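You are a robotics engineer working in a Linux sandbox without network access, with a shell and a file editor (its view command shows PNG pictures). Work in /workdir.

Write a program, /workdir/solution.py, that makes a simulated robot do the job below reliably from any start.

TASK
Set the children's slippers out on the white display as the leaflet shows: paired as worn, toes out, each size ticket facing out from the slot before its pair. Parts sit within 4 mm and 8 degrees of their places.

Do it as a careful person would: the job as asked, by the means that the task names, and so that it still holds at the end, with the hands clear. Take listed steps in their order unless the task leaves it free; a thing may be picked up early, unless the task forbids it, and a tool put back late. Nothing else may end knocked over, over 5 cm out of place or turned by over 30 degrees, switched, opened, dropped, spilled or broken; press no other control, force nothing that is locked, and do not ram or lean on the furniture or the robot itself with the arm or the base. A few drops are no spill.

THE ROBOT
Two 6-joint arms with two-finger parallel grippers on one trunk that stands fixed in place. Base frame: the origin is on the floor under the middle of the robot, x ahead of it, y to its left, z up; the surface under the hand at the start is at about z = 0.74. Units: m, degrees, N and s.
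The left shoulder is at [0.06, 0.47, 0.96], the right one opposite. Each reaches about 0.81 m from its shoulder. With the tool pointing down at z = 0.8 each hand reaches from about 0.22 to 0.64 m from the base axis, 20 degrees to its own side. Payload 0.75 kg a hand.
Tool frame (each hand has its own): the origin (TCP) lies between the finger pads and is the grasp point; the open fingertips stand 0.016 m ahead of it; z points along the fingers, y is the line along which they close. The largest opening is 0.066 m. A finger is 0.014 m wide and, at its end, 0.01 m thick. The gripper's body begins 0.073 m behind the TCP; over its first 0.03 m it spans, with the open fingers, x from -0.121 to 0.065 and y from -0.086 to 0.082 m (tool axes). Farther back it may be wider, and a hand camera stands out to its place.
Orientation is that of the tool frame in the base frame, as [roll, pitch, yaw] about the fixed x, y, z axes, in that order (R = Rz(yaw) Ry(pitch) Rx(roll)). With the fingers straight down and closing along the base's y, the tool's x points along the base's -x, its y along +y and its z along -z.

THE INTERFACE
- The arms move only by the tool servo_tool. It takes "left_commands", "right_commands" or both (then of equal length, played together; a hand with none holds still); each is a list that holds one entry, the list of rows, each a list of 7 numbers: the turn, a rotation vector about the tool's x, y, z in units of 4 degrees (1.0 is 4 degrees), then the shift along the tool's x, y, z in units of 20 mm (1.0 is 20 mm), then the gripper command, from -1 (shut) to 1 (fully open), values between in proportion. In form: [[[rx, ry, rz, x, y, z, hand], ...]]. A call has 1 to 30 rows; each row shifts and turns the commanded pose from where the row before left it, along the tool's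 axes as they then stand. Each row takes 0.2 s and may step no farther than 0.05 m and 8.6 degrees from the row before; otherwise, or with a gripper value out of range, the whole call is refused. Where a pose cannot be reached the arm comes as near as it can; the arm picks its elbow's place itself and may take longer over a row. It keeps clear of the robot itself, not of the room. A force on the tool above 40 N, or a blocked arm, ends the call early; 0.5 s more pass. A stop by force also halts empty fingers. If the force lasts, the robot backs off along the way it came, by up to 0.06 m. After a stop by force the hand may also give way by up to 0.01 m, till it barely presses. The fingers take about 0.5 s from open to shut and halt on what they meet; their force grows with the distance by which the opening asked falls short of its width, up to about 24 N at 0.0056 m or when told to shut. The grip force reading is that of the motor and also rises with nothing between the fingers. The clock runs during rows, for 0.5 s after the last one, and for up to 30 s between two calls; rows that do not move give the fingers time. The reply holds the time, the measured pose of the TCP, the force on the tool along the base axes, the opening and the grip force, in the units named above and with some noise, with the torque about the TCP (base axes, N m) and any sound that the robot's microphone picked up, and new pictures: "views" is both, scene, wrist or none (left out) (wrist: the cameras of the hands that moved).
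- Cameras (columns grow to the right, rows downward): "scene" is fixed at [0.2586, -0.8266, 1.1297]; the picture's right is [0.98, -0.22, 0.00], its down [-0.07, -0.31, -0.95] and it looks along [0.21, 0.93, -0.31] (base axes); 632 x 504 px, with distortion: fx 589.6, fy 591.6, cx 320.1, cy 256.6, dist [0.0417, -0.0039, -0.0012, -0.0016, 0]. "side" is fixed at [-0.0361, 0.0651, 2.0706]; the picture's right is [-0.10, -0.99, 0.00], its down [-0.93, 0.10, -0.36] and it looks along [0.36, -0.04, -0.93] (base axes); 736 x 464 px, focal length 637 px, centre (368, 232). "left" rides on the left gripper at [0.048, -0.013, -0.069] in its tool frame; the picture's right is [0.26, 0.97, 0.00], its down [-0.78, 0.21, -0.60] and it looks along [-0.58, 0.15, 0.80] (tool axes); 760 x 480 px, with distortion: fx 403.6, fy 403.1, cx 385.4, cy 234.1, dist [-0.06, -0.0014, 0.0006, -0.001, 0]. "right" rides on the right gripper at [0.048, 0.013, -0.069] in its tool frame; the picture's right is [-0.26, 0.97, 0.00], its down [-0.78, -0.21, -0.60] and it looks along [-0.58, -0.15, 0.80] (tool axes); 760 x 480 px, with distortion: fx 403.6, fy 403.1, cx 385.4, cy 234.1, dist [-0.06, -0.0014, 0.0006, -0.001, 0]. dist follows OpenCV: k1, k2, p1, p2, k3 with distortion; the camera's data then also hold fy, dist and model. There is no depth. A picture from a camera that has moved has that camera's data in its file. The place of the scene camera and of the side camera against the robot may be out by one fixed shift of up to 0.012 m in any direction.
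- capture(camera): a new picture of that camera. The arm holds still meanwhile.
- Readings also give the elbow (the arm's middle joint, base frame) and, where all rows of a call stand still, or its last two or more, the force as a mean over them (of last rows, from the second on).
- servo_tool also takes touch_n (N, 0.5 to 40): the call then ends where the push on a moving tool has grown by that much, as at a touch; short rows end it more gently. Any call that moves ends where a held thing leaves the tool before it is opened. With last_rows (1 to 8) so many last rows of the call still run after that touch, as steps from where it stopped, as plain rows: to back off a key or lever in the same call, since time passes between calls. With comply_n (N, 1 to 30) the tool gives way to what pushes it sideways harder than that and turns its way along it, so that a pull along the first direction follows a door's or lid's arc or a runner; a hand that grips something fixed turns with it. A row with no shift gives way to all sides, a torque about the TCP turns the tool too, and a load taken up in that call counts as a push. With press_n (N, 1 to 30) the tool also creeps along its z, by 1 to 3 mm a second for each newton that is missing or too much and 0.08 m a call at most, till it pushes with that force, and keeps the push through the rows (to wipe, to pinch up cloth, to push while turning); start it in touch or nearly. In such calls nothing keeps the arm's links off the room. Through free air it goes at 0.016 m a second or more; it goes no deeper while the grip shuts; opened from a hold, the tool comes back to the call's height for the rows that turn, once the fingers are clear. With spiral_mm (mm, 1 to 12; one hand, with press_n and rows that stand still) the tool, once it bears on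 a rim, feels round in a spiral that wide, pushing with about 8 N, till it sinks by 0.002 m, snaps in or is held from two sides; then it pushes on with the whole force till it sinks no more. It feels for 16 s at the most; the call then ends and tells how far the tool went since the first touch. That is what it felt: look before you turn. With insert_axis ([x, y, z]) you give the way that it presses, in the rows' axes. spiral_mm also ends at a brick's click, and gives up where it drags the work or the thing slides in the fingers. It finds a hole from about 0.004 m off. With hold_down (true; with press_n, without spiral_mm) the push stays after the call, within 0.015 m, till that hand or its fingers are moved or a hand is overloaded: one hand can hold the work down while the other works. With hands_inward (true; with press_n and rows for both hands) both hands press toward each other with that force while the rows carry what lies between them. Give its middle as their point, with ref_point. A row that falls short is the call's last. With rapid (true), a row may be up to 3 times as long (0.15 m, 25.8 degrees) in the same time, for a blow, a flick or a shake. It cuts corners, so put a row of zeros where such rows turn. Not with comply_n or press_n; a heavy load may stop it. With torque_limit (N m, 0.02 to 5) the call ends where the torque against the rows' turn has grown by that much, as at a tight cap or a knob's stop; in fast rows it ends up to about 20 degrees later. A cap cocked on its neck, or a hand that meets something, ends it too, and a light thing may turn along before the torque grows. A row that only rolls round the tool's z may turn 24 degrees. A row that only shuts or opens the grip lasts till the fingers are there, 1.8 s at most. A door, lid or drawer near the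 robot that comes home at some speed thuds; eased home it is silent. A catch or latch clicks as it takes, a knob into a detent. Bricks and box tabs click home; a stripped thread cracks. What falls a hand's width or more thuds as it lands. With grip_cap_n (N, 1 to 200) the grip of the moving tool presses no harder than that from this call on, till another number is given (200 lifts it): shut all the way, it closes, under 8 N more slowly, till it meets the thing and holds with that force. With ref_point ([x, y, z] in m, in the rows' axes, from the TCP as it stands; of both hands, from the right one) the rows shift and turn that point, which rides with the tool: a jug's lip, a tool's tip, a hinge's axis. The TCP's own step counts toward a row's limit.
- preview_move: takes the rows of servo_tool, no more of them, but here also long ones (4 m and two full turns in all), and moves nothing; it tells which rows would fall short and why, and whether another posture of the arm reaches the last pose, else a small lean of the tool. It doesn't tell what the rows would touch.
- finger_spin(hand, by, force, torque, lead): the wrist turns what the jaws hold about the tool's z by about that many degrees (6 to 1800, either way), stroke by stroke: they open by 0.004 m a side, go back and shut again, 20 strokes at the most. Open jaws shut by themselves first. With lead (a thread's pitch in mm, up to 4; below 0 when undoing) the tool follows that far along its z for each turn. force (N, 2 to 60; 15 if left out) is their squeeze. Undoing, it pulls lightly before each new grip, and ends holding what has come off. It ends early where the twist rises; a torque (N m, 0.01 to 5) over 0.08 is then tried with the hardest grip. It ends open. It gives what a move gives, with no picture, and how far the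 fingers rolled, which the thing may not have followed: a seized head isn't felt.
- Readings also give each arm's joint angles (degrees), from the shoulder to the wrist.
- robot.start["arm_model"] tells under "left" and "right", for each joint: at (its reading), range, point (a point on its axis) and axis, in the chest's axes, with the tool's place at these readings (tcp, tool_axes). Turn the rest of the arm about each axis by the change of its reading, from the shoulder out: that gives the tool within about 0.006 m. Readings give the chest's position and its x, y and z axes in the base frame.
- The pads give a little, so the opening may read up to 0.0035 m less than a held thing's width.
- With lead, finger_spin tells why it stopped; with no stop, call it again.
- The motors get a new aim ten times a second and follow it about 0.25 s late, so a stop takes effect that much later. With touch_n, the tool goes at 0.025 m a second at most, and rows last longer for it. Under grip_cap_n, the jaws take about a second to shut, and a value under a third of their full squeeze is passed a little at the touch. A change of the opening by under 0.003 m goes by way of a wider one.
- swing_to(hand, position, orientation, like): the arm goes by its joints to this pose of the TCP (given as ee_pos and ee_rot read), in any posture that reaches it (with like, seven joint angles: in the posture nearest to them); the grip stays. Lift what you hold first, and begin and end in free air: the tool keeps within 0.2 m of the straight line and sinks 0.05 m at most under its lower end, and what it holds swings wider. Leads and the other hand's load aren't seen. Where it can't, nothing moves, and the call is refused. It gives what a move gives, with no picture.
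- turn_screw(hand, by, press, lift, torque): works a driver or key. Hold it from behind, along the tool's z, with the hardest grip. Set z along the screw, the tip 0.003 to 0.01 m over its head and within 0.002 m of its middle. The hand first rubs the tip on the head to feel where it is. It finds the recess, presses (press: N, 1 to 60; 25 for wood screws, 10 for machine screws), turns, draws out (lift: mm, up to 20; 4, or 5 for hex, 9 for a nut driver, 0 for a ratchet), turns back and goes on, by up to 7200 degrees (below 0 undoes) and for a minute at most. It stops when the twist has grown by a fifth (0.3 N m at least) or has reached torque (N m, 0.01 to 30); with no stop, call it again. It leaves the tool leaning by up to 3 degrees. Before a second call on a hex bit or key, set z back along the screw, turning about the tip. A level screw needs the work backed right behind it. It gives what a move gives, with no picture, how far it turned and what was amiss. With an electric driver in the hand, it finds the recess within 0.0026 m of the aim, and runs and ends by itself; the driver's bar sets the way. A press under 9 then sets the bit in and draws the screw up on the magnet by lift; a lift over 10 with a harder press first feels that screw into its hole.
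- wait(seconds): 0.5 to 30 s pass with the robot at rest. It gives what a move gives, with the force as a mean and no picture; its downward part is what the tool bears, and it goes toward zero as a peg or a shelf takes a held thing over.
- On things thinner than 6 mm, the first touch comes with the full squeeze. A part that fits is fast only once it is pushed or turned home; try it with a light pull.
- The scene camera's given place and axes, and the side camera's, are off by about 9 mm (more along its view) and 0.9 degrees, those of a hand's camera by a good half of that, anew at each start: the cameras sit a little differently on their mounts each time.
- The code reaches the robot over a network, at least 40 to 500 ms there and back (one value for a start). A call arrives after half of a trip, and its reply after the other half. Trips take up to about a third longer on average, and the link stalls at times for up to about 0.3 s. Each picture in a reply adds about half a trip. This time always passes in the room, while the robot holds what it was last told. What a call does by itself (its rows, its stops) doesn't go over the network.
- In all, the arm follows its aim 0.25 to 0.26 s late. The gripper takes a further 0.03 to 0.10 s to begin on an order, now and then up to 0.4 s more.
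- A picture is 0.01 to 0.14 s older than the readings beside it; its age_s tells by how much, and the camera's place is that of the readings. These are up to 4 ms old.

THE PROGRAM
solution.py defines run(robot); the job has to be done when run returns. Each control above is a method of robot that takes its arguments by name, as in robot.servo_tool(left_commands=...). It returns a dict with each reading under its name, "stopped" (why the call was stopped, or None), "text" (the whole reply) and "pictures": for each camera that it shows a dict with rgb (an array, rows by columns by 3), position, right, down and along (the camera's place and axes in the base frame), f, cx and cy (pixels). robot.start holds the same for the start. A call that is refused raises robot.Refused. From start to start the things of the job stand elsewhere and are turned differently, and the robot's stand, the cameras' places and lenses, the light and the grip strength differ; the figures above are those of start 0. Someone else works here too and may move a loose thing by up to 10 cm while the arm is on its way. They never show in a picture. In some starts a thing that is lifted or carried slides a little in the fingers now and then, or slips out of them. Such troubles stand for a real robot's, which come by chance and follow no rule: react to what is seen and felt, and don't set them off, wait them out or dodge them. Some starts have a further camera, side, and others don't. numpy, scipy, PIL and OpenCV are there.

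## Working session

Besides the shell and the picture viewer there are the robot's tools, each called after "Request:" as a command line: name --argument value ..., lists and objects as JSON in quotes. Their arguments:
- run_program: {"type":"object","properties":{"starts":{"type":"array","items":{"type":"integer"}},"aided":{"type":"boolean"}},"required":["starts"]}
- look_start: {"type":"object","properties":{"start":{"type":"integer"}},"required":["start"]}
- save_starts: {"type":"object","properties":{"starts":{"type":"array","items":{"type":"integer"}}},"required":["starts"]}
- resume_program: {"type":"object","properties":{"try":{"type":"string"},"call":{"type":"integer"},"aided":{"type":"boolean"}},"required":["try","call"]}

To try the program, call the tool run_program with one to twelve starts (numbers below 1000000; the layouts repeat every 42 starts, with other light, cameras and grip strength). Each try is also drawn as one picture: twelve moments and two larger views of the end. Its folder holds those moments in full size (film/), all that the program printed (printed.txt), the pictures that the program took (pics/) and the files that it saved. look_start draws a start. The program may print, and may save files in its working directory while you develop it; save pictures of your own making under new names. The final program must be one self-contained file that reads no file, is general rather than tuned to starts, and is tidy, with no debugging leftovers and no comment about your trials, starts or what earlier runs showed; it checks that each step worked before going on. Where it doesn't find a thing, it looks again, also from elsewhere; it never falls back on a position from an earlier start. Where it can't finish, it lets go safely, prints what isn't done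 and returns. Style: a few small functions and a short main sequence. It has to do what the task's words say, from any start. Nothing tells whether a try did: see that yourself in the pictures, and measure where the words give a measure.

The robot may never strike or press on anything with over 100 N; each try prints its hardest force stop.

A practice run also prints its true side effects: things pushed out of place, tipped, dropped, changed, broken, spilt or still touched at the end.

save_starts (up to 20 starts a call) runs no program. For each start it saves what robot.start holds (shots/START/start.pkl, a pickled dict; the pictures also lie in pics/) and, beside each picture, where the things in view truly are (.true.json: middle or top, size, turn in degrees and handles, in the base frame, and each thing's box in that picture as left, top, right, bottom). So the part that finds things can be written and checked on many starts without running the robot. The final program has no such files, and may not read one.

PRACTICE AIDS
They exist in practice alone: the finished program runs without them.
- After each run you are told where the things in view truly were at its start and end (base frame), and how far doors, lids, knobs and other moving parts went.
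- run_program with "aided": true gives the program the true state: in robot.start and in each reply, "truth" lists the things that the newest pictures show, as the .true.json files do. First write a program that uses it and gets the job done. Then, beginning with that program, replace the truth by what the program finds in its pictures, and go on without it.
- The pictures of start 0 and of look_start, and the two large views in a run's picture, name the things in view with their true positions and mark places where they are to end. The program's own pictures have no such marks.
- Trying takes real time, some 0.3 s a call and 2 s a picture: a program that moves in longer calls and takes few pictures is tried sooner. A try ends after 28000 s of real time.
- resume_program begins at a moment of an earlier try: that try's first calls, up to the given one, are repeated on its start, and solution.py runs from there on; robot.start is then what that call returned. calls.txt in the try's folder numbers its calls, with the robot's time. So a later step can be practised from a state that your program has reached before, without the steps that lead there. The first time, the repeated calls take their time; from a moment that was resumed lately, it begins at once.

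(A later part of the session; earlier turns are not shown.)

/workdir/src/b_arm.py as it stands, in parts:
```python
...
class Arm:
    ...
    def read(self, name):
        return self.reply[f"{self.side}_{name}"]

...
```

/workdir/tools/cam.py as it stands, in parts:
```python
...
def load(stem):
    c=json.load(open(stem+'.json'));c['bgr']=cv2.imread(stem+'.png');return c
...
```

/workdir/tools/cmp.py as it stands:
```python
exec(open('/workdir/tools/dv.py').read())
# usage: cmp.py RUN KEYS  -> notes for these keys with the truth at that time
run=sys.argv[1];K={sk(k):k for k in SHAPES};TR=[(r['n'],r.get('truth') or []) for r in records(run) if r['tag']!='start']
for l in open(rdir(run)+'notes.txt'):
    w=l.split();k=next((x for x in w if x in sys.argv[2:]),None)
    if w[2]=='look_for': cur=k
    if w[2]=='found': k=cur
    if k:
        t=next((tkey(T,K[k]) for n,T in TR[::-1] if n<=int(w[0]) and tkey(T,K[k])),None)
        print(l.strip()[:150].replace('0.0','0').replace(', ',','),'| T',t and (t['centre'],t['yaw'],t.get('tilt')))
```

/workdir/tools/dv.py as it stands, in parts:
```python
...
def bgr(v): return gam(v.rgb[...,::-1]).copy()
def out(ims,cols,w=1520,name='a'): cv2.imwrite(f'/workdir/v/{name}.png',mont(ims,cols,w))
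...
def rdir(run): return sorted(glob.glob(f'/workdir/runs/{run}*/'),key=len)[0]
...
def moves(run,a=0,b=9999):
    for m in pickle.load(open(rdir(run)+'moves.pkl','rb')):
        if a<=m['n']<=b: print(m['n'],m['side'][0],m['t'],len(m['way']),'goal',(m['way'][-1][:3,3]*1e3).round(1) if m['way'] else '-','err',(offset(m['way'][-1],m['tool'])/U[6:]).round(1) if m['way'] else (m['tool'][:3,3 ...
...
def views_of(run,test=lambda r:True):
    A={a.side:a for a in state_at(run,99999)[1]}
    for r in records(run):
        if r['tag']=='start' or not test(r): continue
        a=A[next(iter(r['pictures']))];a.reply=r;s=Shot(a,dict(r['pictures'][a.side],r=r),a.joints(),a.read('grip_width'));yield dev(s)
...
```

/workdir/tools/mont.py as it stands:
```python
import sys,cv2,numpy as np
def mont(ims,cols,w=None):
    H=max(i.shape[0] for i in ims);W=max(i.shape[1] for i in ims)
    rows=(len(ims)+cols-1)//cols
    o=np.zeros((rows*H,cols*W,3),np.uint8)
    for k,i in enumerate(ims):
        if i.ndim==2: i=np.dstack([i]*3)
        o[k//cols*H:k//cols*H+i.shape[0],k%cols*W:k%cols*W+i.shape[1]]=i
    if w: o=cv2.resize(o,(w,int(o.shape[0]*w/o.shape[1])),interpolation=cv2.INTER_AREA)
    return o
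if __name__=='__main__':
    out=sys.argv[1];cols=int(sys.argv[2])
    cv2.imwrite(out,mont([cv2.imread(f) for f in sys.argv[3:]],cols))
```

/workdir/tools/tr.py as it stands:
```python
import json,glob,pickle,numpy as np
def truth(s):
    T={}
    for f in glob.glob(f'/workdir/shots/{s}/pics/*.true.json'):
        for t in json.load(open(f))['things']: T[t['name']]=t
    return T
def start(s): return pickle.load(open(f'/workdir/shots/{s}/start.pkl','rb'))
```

```bash
cd /workdir; python3 - <<'E'
exec(open('/workdir/tools/dv.py').read())
moves('032_start4',249,262)
for m in pickle.load(open(rdir('032_start4')+'moves.pkl','rb')):
    if 255<=m['n']<=259: print(m['n'],[l for l in m['text'].splitlines() if 'sound' in l.lower() or 'heard' in l.lower() or 'thud' in l.lower()])
V=list(views_of('032_start4',lambda r:250<=r['n']<=272));ims=[bgr(v) for v in V[:5]]
for v in V[:5]: print(v.r['n'],[(t['name'][:22],t['centre']) for t in v.r['truth'] if 'pink mule' in t['name']])
out(ims,3,1400,'fling')
E
ls runs/032_start4/film; sed -n 250,262p runs/032_start4/calls.txt | cut -c1-200
```

```text
249 l 552.7 25 goal [365.9 -23.3 893.1] err [-0.9 -1.7 -1.2 -0.1  0.4  0.2] lead [0. 0. 0. 0. 0. 0.] F [-4.4, 8.8, 0.3] 0.0658 
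250 l 553.8 0 goal - err [365.4 -25.7 892.3] lead [0. 0. 0. 0. 0. 0.] F [-3.6, 9.4, 1.3] 0.0658 
252 l 560.5 27 goal [375.5 -24.4 830.3] err [ 1.1 -1.  -1.6  0.1  0.1  0.1] lead [0. 0. 0. 0. 0. 0.] F [-1.9, 1.5, 1.5] 0.0658 
253 l 561.6 2 goal [375.5 -24.4 807.3] err [ 0.2 -1.1 -1.5 -0.2  0.2  0.2] lead [0. 0. 0. 0. 0. 0.] F [0.7, -1.5, 2.6] 0.0658 
254 l 562.7 2 goal [375.5 -24.4 790.3] err [ 0.7 -0.2 -1.  -0.2  0.3  0. ] lead [-0.  -0.3  0.3  0.2 -0.   0.1] F [-0.2, -1.8, 2.4] 0.0658 
255 l 564.1 2 goal [375.5 -24.5 775.3] err [ 3.6  1.1  1.9  0.1 -0.1 -0.1] lead [-0.2 -0.4  0.5  0.5  0.  -0.2] F [1.6, -0.7, 3.2] 0.0658 
256 l 565.1 1 goal [375.5 -24.5 775.3] err [ 3.5  1.   1.5 -0.  -0.1 -0.1] lead [-0.3 -0.4  0.5  0.5 -0.  -0.2] F [0.5, -0.7, 3.0] 0.0658 
257 l 568.7 0 goal - err [377.1 -22.1 771.2] lead [-0.3 -0.4  0.5  0.5 -0.  -0.2] F [-0.1, -0.3, 1.7] 0.0029 
258 l 569.8 0 goal - err [377.  -22.  771.2] lead [-0.3 -0.4  0.5  0.5 -0.  -0.2] F [0.1, 0.2, 2.9] 0.0029 
259 l 571.6 5 goal [375.5 -24.4 830.3] err [ 1.3  2.4 -4.   0.7  0.1  0. ] lead [-0.3 -0.4  0.5  0.5 -0.  -0.2] F [1.2, -1.3, -4.6] 0.0029 
260 l 577.0 23 goal [ 280.  540. 1030.] err [ 1.1 -0.6 -3.1 -0.   0.4  0. ] lead [0. 0. 0. 0. 0. 0.] F [4.5, 1.7, 1.2] 0.0019 
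261 r 582.6 24 goal [333.5 -54.9 949.4] err [-0.9  0.1 -1.5 -0.1  0.5 -0. ] lead [0. 0. 0. 0. 0. 0.] F [-5.5, -11.7, -2.2] 0.0658 
262 r 583.8 0 goal - err [333.1 -54.9 948.2] lead [0. 0. 0. 0. 0. 0.] F [-4.1, -9.3, -1.6] 0.0658 
255 []
256 []
257 []
258 []
259 []
251 [('small right-foot pink ', [0.369, 0.266, 0.765]), ('small left-foot pink m', [0.377, -0.018, 0.765])]
263 [('small right-foot pink ', [0.368, 0.266, 0.765]), ('small left-foot pink m', [0.246, 0.564, 1.026])]
266 [('small right-foot pink ', [0.368, 0.266, 0.765]), ('small left-foot pink m', [0.246, 0.564, 1.026])]
269 [('small right-foot pink ', [0.368, 0.266, 0.765]), ('small left-foot pink m', [0.245, 0.564, 1.026])]
272 [('small right-foot pink ', [0.368, 0.266, 0.765]), ('small left-foot pink m', [0.245, 0.564, 1.026])]
00_0s.png
01_43s.png
02_87s.png
03_130s.png
04_223s.png
05_332s.png
06_422s.png
07_584s.png
08_828s.png
09_1068s.png
10_1248s.png
11_1423s.png
250 553.8 s servo_tool
251 554.0 s capture
252 560.5 s servo_tool
253 561.6 s servo_tool
254 562.7 s servo_tool
255 564.1 s servo_tool
256 565.1 s servo_tool
257 568.7 s servo_tool
258 569.8 s servo_tool
259 571.6 s servo_tool
260 577.0 s servo_tool
261 582.6 s servo_tool
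262 583.8 s servo_tool
```

View /workdir/v/fling.png

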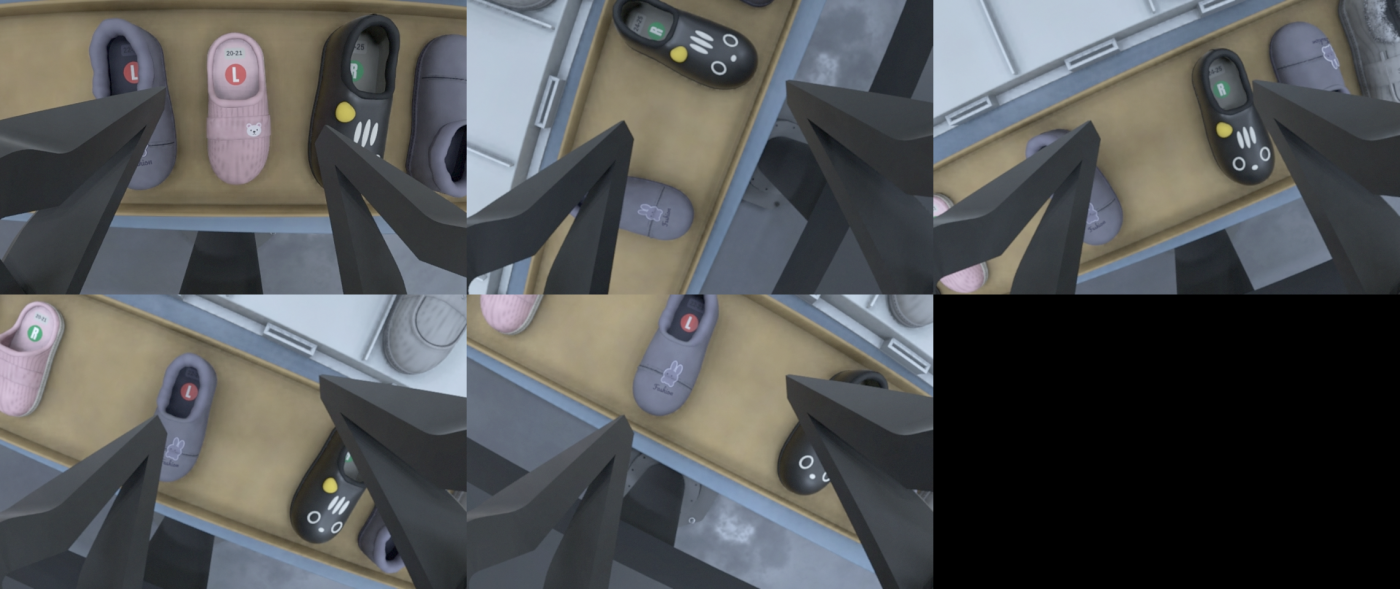

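```bash
cd /workdir
for s in 0 2 8; do echo == $s; python3 tools/cmp.py 032_start$s piL piR puL puR blL blR grL grR > /tmp/c.txt; grep TROUBLE runs/032_start$s/notes.txt | cut -c1-110 | cat - /tmp/c.txt | sort -n -s | sed -e 's/change \[[^]]*\]//' -e 's/ERR \[[^]]*\]//' | grep -A2 -E "found.*tilt [1-9][0-9]|TROUBLE" | grep -v -E "DONE|^--" | awk -v s=$s '!(s==0 && $1<400)'; done
```

```text
== 0
451 1006 TROUBLE the fingers met something at the right purple slipper
456 1018 TROUBLE the right purple slipper is not where it was
456 1018 look_for puR | T ([0.371, -0.19, 0.768], 84.0, 0)
468 1035   found [ 0.371 -0.187  0.744] tilt 0 | T ([0.371, -0.19, 0.768], 84.0, 0)
== 2
157 314 TROUBLE the left arm was stopped: stopped in row 4 (left hand): the held thing left the tool; the comm
159 316 look_for blR | T ([0.372, -0.144, 0.769], -95.0, 0)
173 337   found [ 0.378 -0.146  0.744] tilt 0 | T ([0.374, -0.147, 0.769], -89.0, 0)
246 488   found [ 0.381 -0.192  0.758] tilt 32 | T ([0.378, -0.182, 0.774], -97.0, 29)
252 509   seen piR  | T ([0.378, -0.182, 0.774], -97.0, 29)
252 509 carry piR right 0/0 [ 0.382 -0.19   0.757] -> [ 0.38  -027  0.744] | T ([0.378, -0.182, 0.774], -97.0, 29)
281 560 TROUBLE the left arm was stopped: stopped in row 12 (left hand): the held thing left the tool; the com
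282 561 look_for piR | T ([0.374, -0.028, 0.765], -94.0, 0)
295 576   found [ 0.401 -016  0.744] tilt 0 | T ([0.397, -0.018, 0.765], -93.0, 0)
348 699 TROUBLE the left arm was stopped: stopped in row 4 (left hand): the held thing left the tool; the comm
350 702 look_for blL | T ([0.386, 0.342, 0.77], 92.0, 0)
363 716   found [0.385 0.344 0.743] tilt 0 | T ([0.383, 0.343, 0.77], 98.0, 0)
496 968   found [ 0.365 -0.279  0.768] tilt 49 | T ([0.362, -0.304, 0.785], 100.0, 48)
502 989   seen grL  | T ([0.362, -0.304, 0.785], 100.0, 48)
508 996   seen grL  | T ([0.362, -0.304, 0.785], 100.0, 48)
514 1016 TROUBLE the left grey slipper is not where it was
515 1019 look_for grL | T ([0.362, -0.304, 0.785], 100.0, 48)
527 1033   found [ 0.365 -0.279  0.767] tilt 48 | T ([0.362, -0.304, 0.785], 100.0, 48)
534 1063   seen grL  | T ([0.362, -0.304, 0.785], 100.0, 48)
534 1063 carry grL right 12/0 [ 0.365 -0.28   0.766] -> [ 0.61  -0.197  0.77 ] | T ([0.362, -0.304, 0.785], 100.0, 48)
== 8
94 210 TROUBLE the left arm was stopped: stopped in row 4 (left hand): the held thing left the tool; the comma
96 212 look_for blL | T ([0.383, 0.303, 0.77], 93.0, 0)
109 230   found [0.388 0.297 0.741] tilt 0 | T ([0.385, 0.298, 0.77], 89.0, 0)
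219 452   found [ 0.375 -0.329  0.757] tilt 27 | T ([0.372, -0.341, 0.782], 84.0, 25)
225 474   seen grL  | T ([0.372, -0.341, 0.782], 84.0, 25)
225 474 carry grL right 12/6 [ 0.376 -0.328  0.759] -> [ 0.607 -0.252  0.768] | T ([0.372, -0.341, 0.782], 84.0, 25)
257 537 TROUBLE the right arm was stopped: stopped in row 4 (right hand): the held thing left the tool; the co
259 540 look_for blR | T ([0.372, -0.182, 0.769], -94.0, 0)
272 558   found [ 0.371 -0.188  0.742] tilt 0 | T ([0.37, -0.186, 0.769], -90.0, 0)
279 587 TROUBLE the fingers met something at the right black slipper
284 598 TROUBLE the right black slipper is not where it was
284 598 look_for blR | T ([0.386, -0.151, 0.769], -91.0, 0)
296 616   found [ 0.388 -0.152  0.742] tilt 0 | T ([0.386, -0.151, 0.769], -91.0, 0)
```

```bash
cd /workdir; ls; wc -l src/*.py; cat mk.sh
```

```text
T007.npy
bench
dev0.py
dev1.py
dev2.py
disp.npy
disp17.pkl
drops.json
err0.pkl
gauge_1.pkl
gauge_24.pkl
hull.pkl
leaf.npy
leaf.pkl
lib0.py
lib1.py
mk.sh
pics
runs
sc17.pkl
shape.pkl
shape2.pkl
shots
solution.py
src
src_bak1
src_bak2
src_bak3
src_bak4
src_bak5
src_bak6
start0
tmp.txt
tools
tour_things.pkl
v
x1.py
x2.py
x3.py
x4.py
x5.py
   79 src/a_geometry.py
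  173 src/b_arm.py
  208 src/c_vision.py
  140 src/d_things.py
  111 src/e_ways.py
   69 src/f_survey.py
  471 src/g_scene.py
  149 src/h_plan.py
  171 src/i_moves.py
  104 src/k_main.py
 1675 total
#!/bin/bash
cd /workdir; cat src/[a-y]_*.py dev2.py "$@" > solution.py; python3 -c "import ast;ast.parse(open('solution.py').read())"; python3 -m pyflakes solution.py 2>/dev/null | head
```

```bash
cd /workdir; cat src/a_geometry.py src/b_arm.py
```

```text
"""Sets the children's slippers and their size tickets out on the display.

Lengths are in metres and angles in radians, save in the tables marked mm.
"""
import contextlib
import itertools
from collections import Counter, namedtuple

import cv2
import numpy as np
from numpy.linalg import inv, norm
from scipy.interpolate import PchipInterpolator, griddata
from scipy.sparse.csgraph import dijkstra
from scipy.spatial.transform import Rotation

MM, DEG = 1e-3, np.pi / 180
UP = np.array([0.0, 0.0, 1.0])
TABLE_Z = 0.74


class Trouble(Exception):
    """A step did not work out."""


# ---------------------------------------------------------------- geometry

def pose(place=(0, 0, 0), axes=np.eye(3)):
    matrix = np.eye(4)
    matrix[:3, :3], matrix[:3, 3] = axes, place
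    return matrix


def turn(axis, angle):
    """Rotation about the x (0), y (1) or z (2) axis."""
    i, j = (axis + 1) % 3, (axis + 2) % 3
    matrix = np.eye(3)
    matrix[i, i] = matrix[j, j] = np.cos(angle)
    matrix[j, i], matrix[i, j] = np.sin(angle), -np.sin(angle)
    return matrix


def apply(frame, points):
    return np.asarray(points) @ frame[:3, :3].T + frame[:3, 3]


def unit(vectors):
    return vectors / (norm(vectors, axis=-1, keepdims=True) + 1e-12)


def heading(frame):
    return np.arctan2(frame[1, 0], frame[0, 0])


def offset(start, end):
    """Shift and rotation vector, in base axes, that lead from one pose to another."""
    rotation = Rotation.from_matrix(end[:3, :3] @ start[:3, :3].T)
    return np.r_[end[:3, 3] - start[:3, 3], rotation.as_rotvec()]


def moved(frame, step):
    """The pose after a shift in base axes, and a rotation vector if one follows."""
    rotation = Rotation.from_rotvec(step[3:]).as_matrix() if len(step) > 3 else np.eye(3)
    return pose(frame[:3, 3] + step[:3], rotation @ frame[:3, :3])


def between(start, end, step=0.02, angle=6 * DEG):
    """Poses along the straight way, the start left out."""
    way = offset(start, end)
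    count = int(max(norm(way[:3]) / step, norm(way[3:]) / angle)) + 1
    return [moved(start, way * (i + 1) / count) for i in range(count)]


def grid(*axes):
    return np.stack(np.meshgrid(*axes, indexing="ij"), -1).reshape(-1, len(axes))


def rim(low, high, z):
    """The line round a level rectangle, counterclockwise."""
    return [(*low, z), (high[0], low[1], z), (*high, z), (low[0], high[1], z), (*low, z)]


# ---------------------------------------------------------------- the arms

SIDES = {"left": 1, "right": -1}
UPPER_ARM, FOREARM, HAND = np.array([0.06, 0.0, 0.3]), 0.3, 0.2
JOINT_LOW = np.array([-120, -60, 24, -115, 12, -170]) * DEG
JOINT_HIGH = np.array([120, 69.3, 150, 115, 122, 170]) * DEG
JOINT_STEP = np.array([3.5, 3.5, 4.5, 6, 6, 7]) * DEG
FULL_OPENING, FINGERTIP = 0.066, 0.018
POINTING_DOWN = np.diag([-1.0, 1.0, -1.0])
# How far the soft joints lie off their command, by weight and by friction, at half a metre's reach.
SAG = np.array([0, 1.0, 0.4, 0, 0, 0]) * DEG
FRICTION = np.array([0.05, 0.7, 0.38, 0.2, 0.25, 0.2]) * DEG
FINE_JOINTS = np.eye(6)[[0, 3, 4]]
TOUCH = 18  # N; more than the joints' friction shows


def finger_points(opening):
    """Points on each of the two fingers, in the tool frame."""
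    back, across, out = grid(np.r_[0:36:4, 40:80:8] * MM, np.linspace(-1, 1, 5), [0, 1]).T
    x = 0.002 + 0.07 * back + across * (0.0045 + 0.26 * back)
    y = opening / 2 + 0.001 + out * (0.0035 + 0.38 * back * (1 - 0.55 * np.abs(across)))
    return [np.c_[x, side * y, FINGERTIP - back] for side in (1, -1)]


BODY = np.vstack([grid(np.linspace(-28, 28, 5), np.linspace(-82, 82, 13), [-74, -108]),
                  grid(np.linspace(32, 68, 4), np.linspace(-30, 30, 6), [-62, -88]),
                  grid(np.linspace(-121, -60, 5), np.linspace(-35, 35, 6), [-90, -140])]) * MM


def gripper_points(opening):
    return np.vstack(finger_points(opening) + [BODY])


def camera_frame(picture):
    left, _, right = np.linalg.svd(np.c_[picture["right"], picture["down"], picture["along"]])
    return pose(picture["position"], left @ right)


class Arm:
    """One arm. Poses are true ones: the calibrated error of its readings is taken out."""

    def __init__(self, robot, side):
        self.robot, self.side, self.reply, self.other = robot, side, robot.start, None
        self.home = pose([0.28, 0.54 * SIDES[side], 1.03], POINTING_DOWN)
        self.load = self.held = None  # the thing in the fingers, and its pose in the tool frame
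        self.shoulder = np.array([0.06, 0.47 * SIDES[side], 0.96])
        self.errors = np.zeros(12)  # of the six joint readings, then of the camera's mount
        self.white = np.zeros(3, np.float32)  # the log colour of the deck in its camera
        self.lens_mount = inv(self.reading()) @ camera_frame(robot.start["pictures"][side])
        self.aim = self.forward(self.inverse(self.reading()) - 0.6 * SAG)  # the pose commanded
        self.goal, self.opening = self.reading(), FULL_OPENING  # the true pose that this is meant to give
        self.sense, self.lead = np.zeros(6), np.zeros(6)  # the way each joint last turned, and its learnt lag
        self.adrift = False  # whether the robot has changed the commanded pose by itself

    def forward(self, q):
        waist = turn(2, q[0])
        forearm = waist @ turn(1, q[1] + q[2])
        axes = forearm @ turn(2, q[3]) @ turn(1, q[4]) @ turn(2, q[5])
        wrist = self.shoulder + waist @ turn(1, q[1]) @ UPPER_ARM + FOREARM * forearm[:, 2]
        return pose(wrist + HAND * axes[:, 2], axes)

    def inverse(self, tool):
        """Joint angles for a pose; where it is out of reach, the elbow comes out straight."""
        wrist = tool[:3, 3] - HAND * tool[:3, 2] - self.shoulder
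        upper, kink = norm(UPPER_ARM), np.arctan2(UPPER_ARM[0], UPPER_ARM[2])
        bend = np.arccos(np.clip((wrist @ wrist - upper ** 2 - FOREARM ** 2) / (2 * upper * FOREARM), -1, 1))
        waist = np.arctan2(wrist[1], wrist[0])
        lift = (np.arctan2(norm(wrist[:2]), wrist[2])
                - np.arctan2(FOREARM * np.sin(bend), upper + FOREARM * np.cos(bend)))
        rest = (turn(2, waist) @ turn(1, lift + bend)).T @ tool[:3, :3]
        return np.array([waist, lift - kink, bend + kink, np.arctan2(rest[1, 2], rest[0, 2]),
                         np.arccos(np.clip(rest[2, 2], -1, 1)), np.arctan2(rest[2, 1], -rest[2, 0])])

    def reaches(self, tool, start=None):
        """Whether the arm can take this pose, and come to it straight from another without a joint going round."""
        q = self.inverse(tool) - self.errors[:6]
        return bool(np.all(q > JOINT_LOW) and np.all(q < JOINT_HIGH) and (start is None or np.abs(q - self.inverse(start)).max() < 2))

    def sweep(self, start, end):
        """Poses along the way that turns all joints evenly, the start left out."""
        first, last = self.inverse(start), self.inverse(end)
        count = int(np.abs((last - first) / JOINT_STEP).max()) + 1
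        return [self.forward(q) for q in np.linspace(first, last, count + 1)[1:]]

    def read(self, name):
        return self.reply[f"{self.side}_{name}"]

    def reading(self):
        return pose(self.read("ee_pos"), Rotation.from_euler("xyz", self.read("ee_rot"), degrees=True).as_matrix())

    def joints(self):
        signs = np.where([1, 0, 0, 1, 0, 1], -SIDES[self.side], 1)
        return np.delete(self.read("joint angles"), 2) * DEG * signs

    def correction(self, q, errors):
        return self.forward(q + errors[:6]) @ inv(self.forward(q))

    @property
    def tool(self):
        return self.correction(self.joints(), self.errors) @ self.reading()

    def camera(self, q, given, errors):
        """The true pose of the hand camera, from the one that came with its picture."""
        return self.correction(q, errors) @ given @ moved(np.eye(4), errors[6:])

    def aim_for(self, tool):
        """The pose to command next, so that the tool comes to this one."""
        q, load = self.inverse(tool), np.ones(6)
        load[1] = norm((tool[:3, 3] - self.shoulder)[:2]) / 0.5
        self.sense, self.goal = np.clip(self.sense + (q - self.inverse(self.goal)) / (0.3 * DEG), -1, 1), tool
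        return self.forward(q - self.errors[:6] + self.lead + load * (FRICTION * self.sense - SAG))

    def follow(self, tools, rest=0, **options):
        """Moves through these poses. Tells whether it got through without a stop."""
        rows, grip = [], self.opening / FULL_OPENING * 2 - 1
        for tool in tools:
            for aim in between(self.aim, self.aim_for(tool), 0.045, 8.3 * DEG):
                step = offset(np.eye(4), inv(self.aim) @ aim)
                rows.append([*(step[3:] / (4 * DEG)).tolist(), *(step[:3] / 0.02).tolist(), grip])
                self.aim = aim
        rows += [[0.0] * 6 + [grip]] * rest
        for first in range(0, len(rows), 30):
            self.reply = self.robot.servo_tool(**{f"{self.side}_commands": [rows[first:first + 30]]}, **options)
            if self.reply["stopped"]:
                self.aim, self.adrift = self.aim_for(self.tool), True
                return False
        if norm(offset(self.goal, self.tool) * [1, 1, 1, 0.15, 0.15, 0.15]) > 0.04:
            self.aim, self.adrift = self.aim_for(self.tool), True
            self.realign()
            raise Trouble(f"the {self.side} arm has not followed")
        return True

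    def realign(self):
        """Sets the commanded pose anew where it is no longer known; the hand is in free air."""
        if self.adrift:
            angles = Rotation.from_matrix(self.aim[:3, :3]).as_euler("xyz", degrees=True)
            with contextlib.suppress(self.robot.Refused):
                self.reply = self.robot.swing_to(hand=self.side, position=self.aim[:3, 3].tolist(),
                                                 orientation=angles.tolist(), like=list(self.read("joint angles")))
                self.adrift = False

    def go(self, tools, **options):
        if not self.follow(tools, **options):
            raise Trouble(f"the {self.side} arm was stopped: {self.reply['stopped']}")

    def slide(self, tool, step=0.012):
        self.go(between(self.goal, tool, step))

    def approach(self, tool, away, gaps, **options):
        """Comes to a pose from one direction, and learns the joints' lag at these mm before it."""
        for gap in gaps:
            self.slide(moved(tool, gap * MM * away))
            self.lead += 0.7 * np.clip(self.inverse(self.goal) - self.inverse(self.tool), -2 * DEG, 2 * DEG)
        return self.follow(between(self.goal, tool, 0.012), **options)

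    def trim(self, ways, within, point=(0, 0, 0)):
        """Brings a point of the tool onto its goal along some directions, by the joints that stick least."""
        q, target = self.inverse(self.goal), apply(self.goal, point)
        slopes = np.array([ways @ (apply(self.forward(q + 1e-4 * joint), point) - target) / 1e-4 for joint in FINE_JOINTS])
        for _ in range(6):
            error = ways @ (target - apply(self.tool, point))
            if norm(error) < within:
                return True
            self.lead += 0.7 * np.clip(error, -0.003, 0.003) @ np.linalg.pinv(slopes) @ FINE_JOINTS
            self.go([self.goal])
        return False

    def grip(self, opening, **options):
        self.opening = float(np.clip(opening, 0, FULL_OPENING))
        self.follow([], rest=2, **options)
        return self.read("grip_width")
```

```bash
cd /workdir; cat src/i_moves.py src/k_main.py
```

```text
# ---------------------------------------------------------------- moving things

SLOT_SEARCH = [(-0.6, 0), (-1.2, 0), (0, 0), (-0.6, -1), (-0.6, 1), (-1.8, 0), (0.6, 0)] * 2  # mm off the slot's middle


def inspect(scene, arms, key):
    """Looks at a thing from close by and corrects its place."""
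    frame, relief = scene.things[key], scene.relief()
    if key in TICKETS:
        views = [look_at(arms, relief, pose((frame @ TICKET_MIDDLE)[:3, 3] - 0.021 * UP), (-1, 0, rise), 0.17) for rise in (3, 1)]
        track_holder(scene, views)
    else:
        views = [look_at(arms, relief, frame)]
        views += [look_at(arms, relief, frame, unlike=views)] if scene.in_place(key) or scene.is_propped(frame) else []
    track_tray(scene, views)
    if not track(scene, key, views):
        scene.lose(key)
        raise Trouble(f"the {name(key)} is not where it was")
    scene.checked.add(key)


def way_off(scene, frame):
    """The direction in which a ticket comes free: up out of a slot, else away from what it may lean on."""
    if scene.in_slot(frame):
        return UP
    return unit(UP + frame[:3, 0] * np.sign(frame[:3, 0] @ [-0.1, 0, 1]))


def take(scene, key, leg):
    """Closes the fingers on a thing."""
    arm, hold = leg.arm, leg.hold
    tool = scene.things[key] @ hold.frame
    arm.opening = min(hold.width + 0.011, FULL_OPENING)
    travel(arm, scene.relief(), backed(tool))
    scene.disturb(scene.things[key])
    if not arm.approach(tool, way_out(tool), (32, 15), touch_n=TOUCH):
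        raise Trouble(f"the fingers met something at the {name(key)}")
    arm.trim(tool[:3, 1:2].T if key in SLIPPERS else np.eye(3)[:2], 0.001)
    if key in TICKETS and lies_flat(scene.things[key]):
        arm.follow(between(arm.goal, moved(arm.goal, -0.007 * way_out(tool)), 0.003), touch_n=9)
    width = arm.grip(0, grip_cap_n=20)
    arm.load, arm.held = key, inv(hold.frame @ pose(apply(inv(tool), arm.tool[:3, 3]) * [1, 0, 1]))
    if abs(width - hold.width) > 0.008:
        raise Trouble(f"the {name(key)} is not well in the fingers")
    if key in TICKETS:
        arm.slide(moved(arm.goal, 0.02 * way_off(scene, scene.things[key])))


def bring_over(scene, arm, place, height):
    """Carries the load to above a place, and gives the direction from which it is to come down."""
    tool = place @ inv(arm.held)
    over = raised(arm, tool, height)
    if over is None:
        raise Trouble(f"the {arm.side} arm does not reach over that place")
    travel(arm, scene.relief([arm.load]), over, [apply(arm.held, SKINS[arm.load][::7])])
    return unit(over[:3, 3] - tool[:3, 3])


def release(scene, arm, place):
    arm.grip(FULL_OPENING)
    scene.things[arm.load], arm.load = place, None
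    scene.disturb(place)
    arm.slide(backed(arm.goal))


def put_slipper(scene, arm, place):
    away = bring_over(scene, arm, place, 0.045)
    arm.approach(moved(place @ inv(arm.held), 0.006 * UP), away, (22, 8))
    arm.trim(np.eye(3)[:2], 0.001)
    arm.follow([moved(arm.goal, -(arm.tool @ arm.held - place)[2, 3] * UP)], touch_n=TOUCH)
    release(scene, arm, place)


def gauge_ticket(scene, arm):
    """Sees how the ticket sits in the fingers and where the tray stands, and gives the ticket's pose."""
    view = look(arm)
    found = ticket_in_hand(view, arm.held, scene.relief([arm.load]))
    if found.support < SEEN:
        raise Trouble(f"the {name(arm.load)} does not show in the fingers")
    arm.held = inv(view.tool) @ found.frame
    view.hide(apply(found.frame, SKINS[arm.load]))
    track_tray(scene, [view])
    return found.frame


def check_reach(arm, place):
    if not arm.reaches(place @ inv(arm.held), arm.goal):
        raise Trouble(f"the {name(arm.load)} has turned too far in the fingers")


def over_tray(scene, frame, x):
    """A pose turned like this one and abreast of it, low over the tray."""
    y = np.clip(apply(inv(scene.tray), frame[:3, 3])[1], -0.33, 0.33)
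    return pose(apply(scene.tray, [x, y, 0.06]), frame[:3, :3])


def go_along_tray(scene, arm, place):
    """Carries a ticket low over the empty tray instead of over the slippers."""
    for end in (pose((arm.goal @ arm.held)[:3, 3], place[:3, :3]), place):
        if arm.reaches(over_tray(scene, end, 0.04) @ inv(arm.held)):
            bring_over(scene, arm, over_tray(scene, end, 0.04), 0)


def rest_ticket(scene, arm, place):
    """Stands or lays the ticket in the tray; comes again if it has turned in the fingers on the way down."""
    in_tray = inv(scene.tray) @ place
    bring_over(scene, arm, moved(place, np.array([-0.005, 0, 0])), 0.045)
    gauge_ticket(scene, arm)
    for _ in range(3):
        place = scene.tray @ in_tray
        check_reach(arm, place)
        arm.approach(moved(place @ inv(arm.held), 0.004 * UP), unit(np.array([-0.2, 0, 1])), (22, 8))
        arm.trim(np.eye(3)[:1], 0.0007, arm.held[:3, 3])
        arm.follow([moved(arm.goal, -((arm.tool @ arm.held - place)[2, 3] + 0.001) * UP)], touch_n=TOUCH)
        if lies_flat(place) or abs(offset(place, gauge_ticket(scene, arm))[4]) < 5 * DEG:
            break
    release(scene, arm, place)


def slot_ticket(scene, arm, place):
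    """Lowers the ticket into its slot; where it comes to bear on the rim, tries again a little aside."""
    mouth = moved(place, (SLOT_TOP - SLOT_FLOOR) * UP)
    bring_over(scene, arm, mouth, 0.035)
    gauge_ticket(scene, arm)
    for x, y in SLOT_SEARCH:
        check_reach(arm, place)
        arm.approach(mouth @ pose(np.array([x, y, 4]) * MM) @ inv(arm.held), UP, (18, 8))
        arm.trim(np.eye(3)[:2], 0.0007, arm.held[:3, 3])
        arm.follow(between(arm.goal, moved(arm.goal, -0.015 * UP), 0.004), touch_n=9)
        foot = apply(inv(mouth), gauge_ticket(scene, arm)[:3, 3])
        if norm(foot[:2]) < 0.0045 and foot[2] < -0.003:
            arm.follow([moved(arm.goal, -(0.012 + foot[2]) * UP)], touch_n=TOUCH)
            return release(scene, arm, place)
    raise Trouble(f"the {name(arm.load)} does not go into its slot")


def carry(scene, key, leg):
    take(scene, key, leg)
    final = norm(offset(leg.place, scene.goal(key))) < 1e-6
    scene.tries[key] += final
    if key in TICKETS:
        go_along_tray(scene, leg.arm, leg.place)
    (put_slipper if key in SLIPPERS else slot_ticket if final else rest_ticket)(scene, leg.arm, leg.place)


def set_down(scene, arm):
    """Lowers what the fingers hold until it touches, a ticket if possible into the tray, and opens them."""
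    if arm.load in TICKETS:
        with contextlib.suppress(Trouble):
            bring_over(scene, arm, over_tray(scene, arm.goal @ arm.held, 0), 0)
    points = np.vstack([apply(arm.held, SKINS[arm.load]), gripper_points(arm.read("grip_width"))])
    drop = max(scene.relief([arm.load]).clearance(arm.tool, points), 0)
    arm.follow(between(arm.goal, moved(arm.goal, -drop * UP), 0.008), touch_n=TOUCH)
    arm.grip(arm.read("grip_width") + 0.009)


def let_go(scene, arm):
    """Sets down what the fingers still hold, and takes the hand clear."""
    if arm.load is not None:
        holding = arm.grip(0) > 0.02
        if holding:
            set_down(scene, arm)
        back = offset(arm.tool @ arm.held, scene.things[arm.load])[:3] * (not holding)  # a fall is noticed late
        scene.things[arm.load] = moved(arm.tool @ arm.held, unit(back) * min(norm(back), 0.06))
        scene.lose(arm.load)
        arm.load = None
    if scene.relief().clearance(arm.tool, gripper_points(arm.opening), wide=True) < 0.07:
        clear = backed(arm.goal) if arm.reaches(backed(arm.goal), arm.goal) else raised(arm, arm.goal, 0.07)
        arm.follow(between(arm.goal, arm.goal if clear is None else clear, 0.012))


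# ---------------------------------------------------------------- the job

STEPS = [[(kind, foot) for kind in pair for foot in FEET] for pair in (("pink", "purple"), ("black", "grey"))] + [TICKETS]
WORK_AREA = np.array([[0.32, -0.46, TABLE_Z], [0.66, 0.46, TABLE_Z]])


def get_bearings(scene, arms):
    """Calibrates the arms on a survey of the table, and finds what is on it."""
    for arm in arms:
        park(arm, Relief([CLUTTER]))
    shots = [shot for arm in arms for shot in survey(arm)]
    if calibrate(arms, shots) > 0.003:
        raise Trouble("the pictures do not agree")
    find_display(scene, arms, shots)
    views = [develop(shot) for shot in shots]
    find_tray(scene, views)
    scene.holder = find_holder(views)
    find_things(scene, views)


def look_for(scene, arms, key):
    """Looks for a missing thing: round its last place, then farther out, then all over the table."""
    last, views = scene.lost.get(key, scene.holder if key in TICKETS else scene.tray)[:3, 3], []
    rings = [last + grid((-gap, gap), (-gap, gap), [0])[[0, 2, 3, 1]] for gap in (0.04, 0.11)]
    for spots in rings + [grid((0.38, 0.58), np.linspace(-0.4, 0.4, 6), [TABLE_Z])]:
        for i, spot in enumerate(spots):
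            frame = pose(np.clip(spot, *WORK_AREA), turn(2, 0.8 * (i % 4) - 1.2))
            side, distance = ((-1, 0, 1.8), 0.22) if key in TICKETS else (UP, 0.27)
            views.append(look_at(arms, scene.relief(), frame, side, distance))
        find_things(scene, views)
        if key in scene.things:
            return
    raise Trouble(f"the {name(key)} was not found")


def choose(scene, arms, keys):
    """The thing to move next, with its legs: slippers from the display's middle outward, tickets from the front."""
    plans = []
    for key in sorted(keys, key=lambda key: abs(scene.goal(key)[1, 3]) if key in SLIPPERS else scene.things[key][0, 3]):
        plans.append((*plan(scene, arms, key), key))
        if plans[-1][0] < GRAZING:
            break
    cost, legs, key = min(plans, key=lambda entry: entry[0])
    if not legs:
        raise Trouble(f"there is no way to bring the {name(key)} to its place")
    if cost >= GRAZING and scene.tries[key]:  # a small error is better borne than a neighbour pushed
        scene.tries[key] += len(MARGINS)
    return key, legs


def advance(scene, arms, keys):
    """Does the next thing that is needed to have these things in place: seeks, checks or moves one."""
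    missing = [key for key in SHAPES if key not in scene.things and scene.searches[key] < 2]
    free = [key for key in keys if key in scene.things and not scene.is_covered(key, scene.things[key])]
    unchecked = [key for key in free if scene.in_place(key) and key not in scene.checked]
    astray = [key for key in free if not scene.in_place(key)]
    if missing:
        scene.searches[missing[0]] += 1
        look_for(scene, arms, missing[0])
        scene.searches[missing[0]] = 0
    elif unchecked:
        inspect(scene, arms, unchecked[0])
    elif astray:
        key, legs = choose(scene, arms, astray)
        before = scene.things[key]
        inspect(scene, [legs[0].arm], key)
        if not scene.in_place(key) and norm(offset(before, scene.things[key])[:3]) < 0.005:
            carry(scene, key, legs[0])
    return bool(missing or unchecked or astray)


def set_out(scene, arms, keys):
    """Works until these things have been seen in their places, or too much has gone wrong."""
    setbacks = 0
    scene.searches.clear()
    for _ in range(70):
        try:
            if setbacks > 10 or not advance(scene, arms, keys):
                return
        except Trouble as trouble:
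            print(f"Setback: {trouble}.")
            setbacks += 1
            for arm in arms:
                with contextlib.suppress(Trouble):
                    let_go(scene, arm)


def run(robot):
    arms, scene = [Arm(robot, side) for side in SIDES], Scene()
    arms[0].other, arms[1].other = arms[1], arms[0]
    try:
        get_bearings(scene, arms)
        for count in range(len(STEPS)):
            set_out(scene, arms, sum(STEPS[:count + 1], []))
        scene.checked.clear()
        set_out(scene, arms, list(SHAPES))
        for arm in arms:
            park(arm, scene.relief())
    except Trouble as trouble:
        print(f"Giving up: {trouble}.")
    undone = [name(key) for key in SHAPES if not scene.in_place(key)]
    print("Not in place: " + ", ".join(undone) if undone else "All slippers and tickets are in place.")
```

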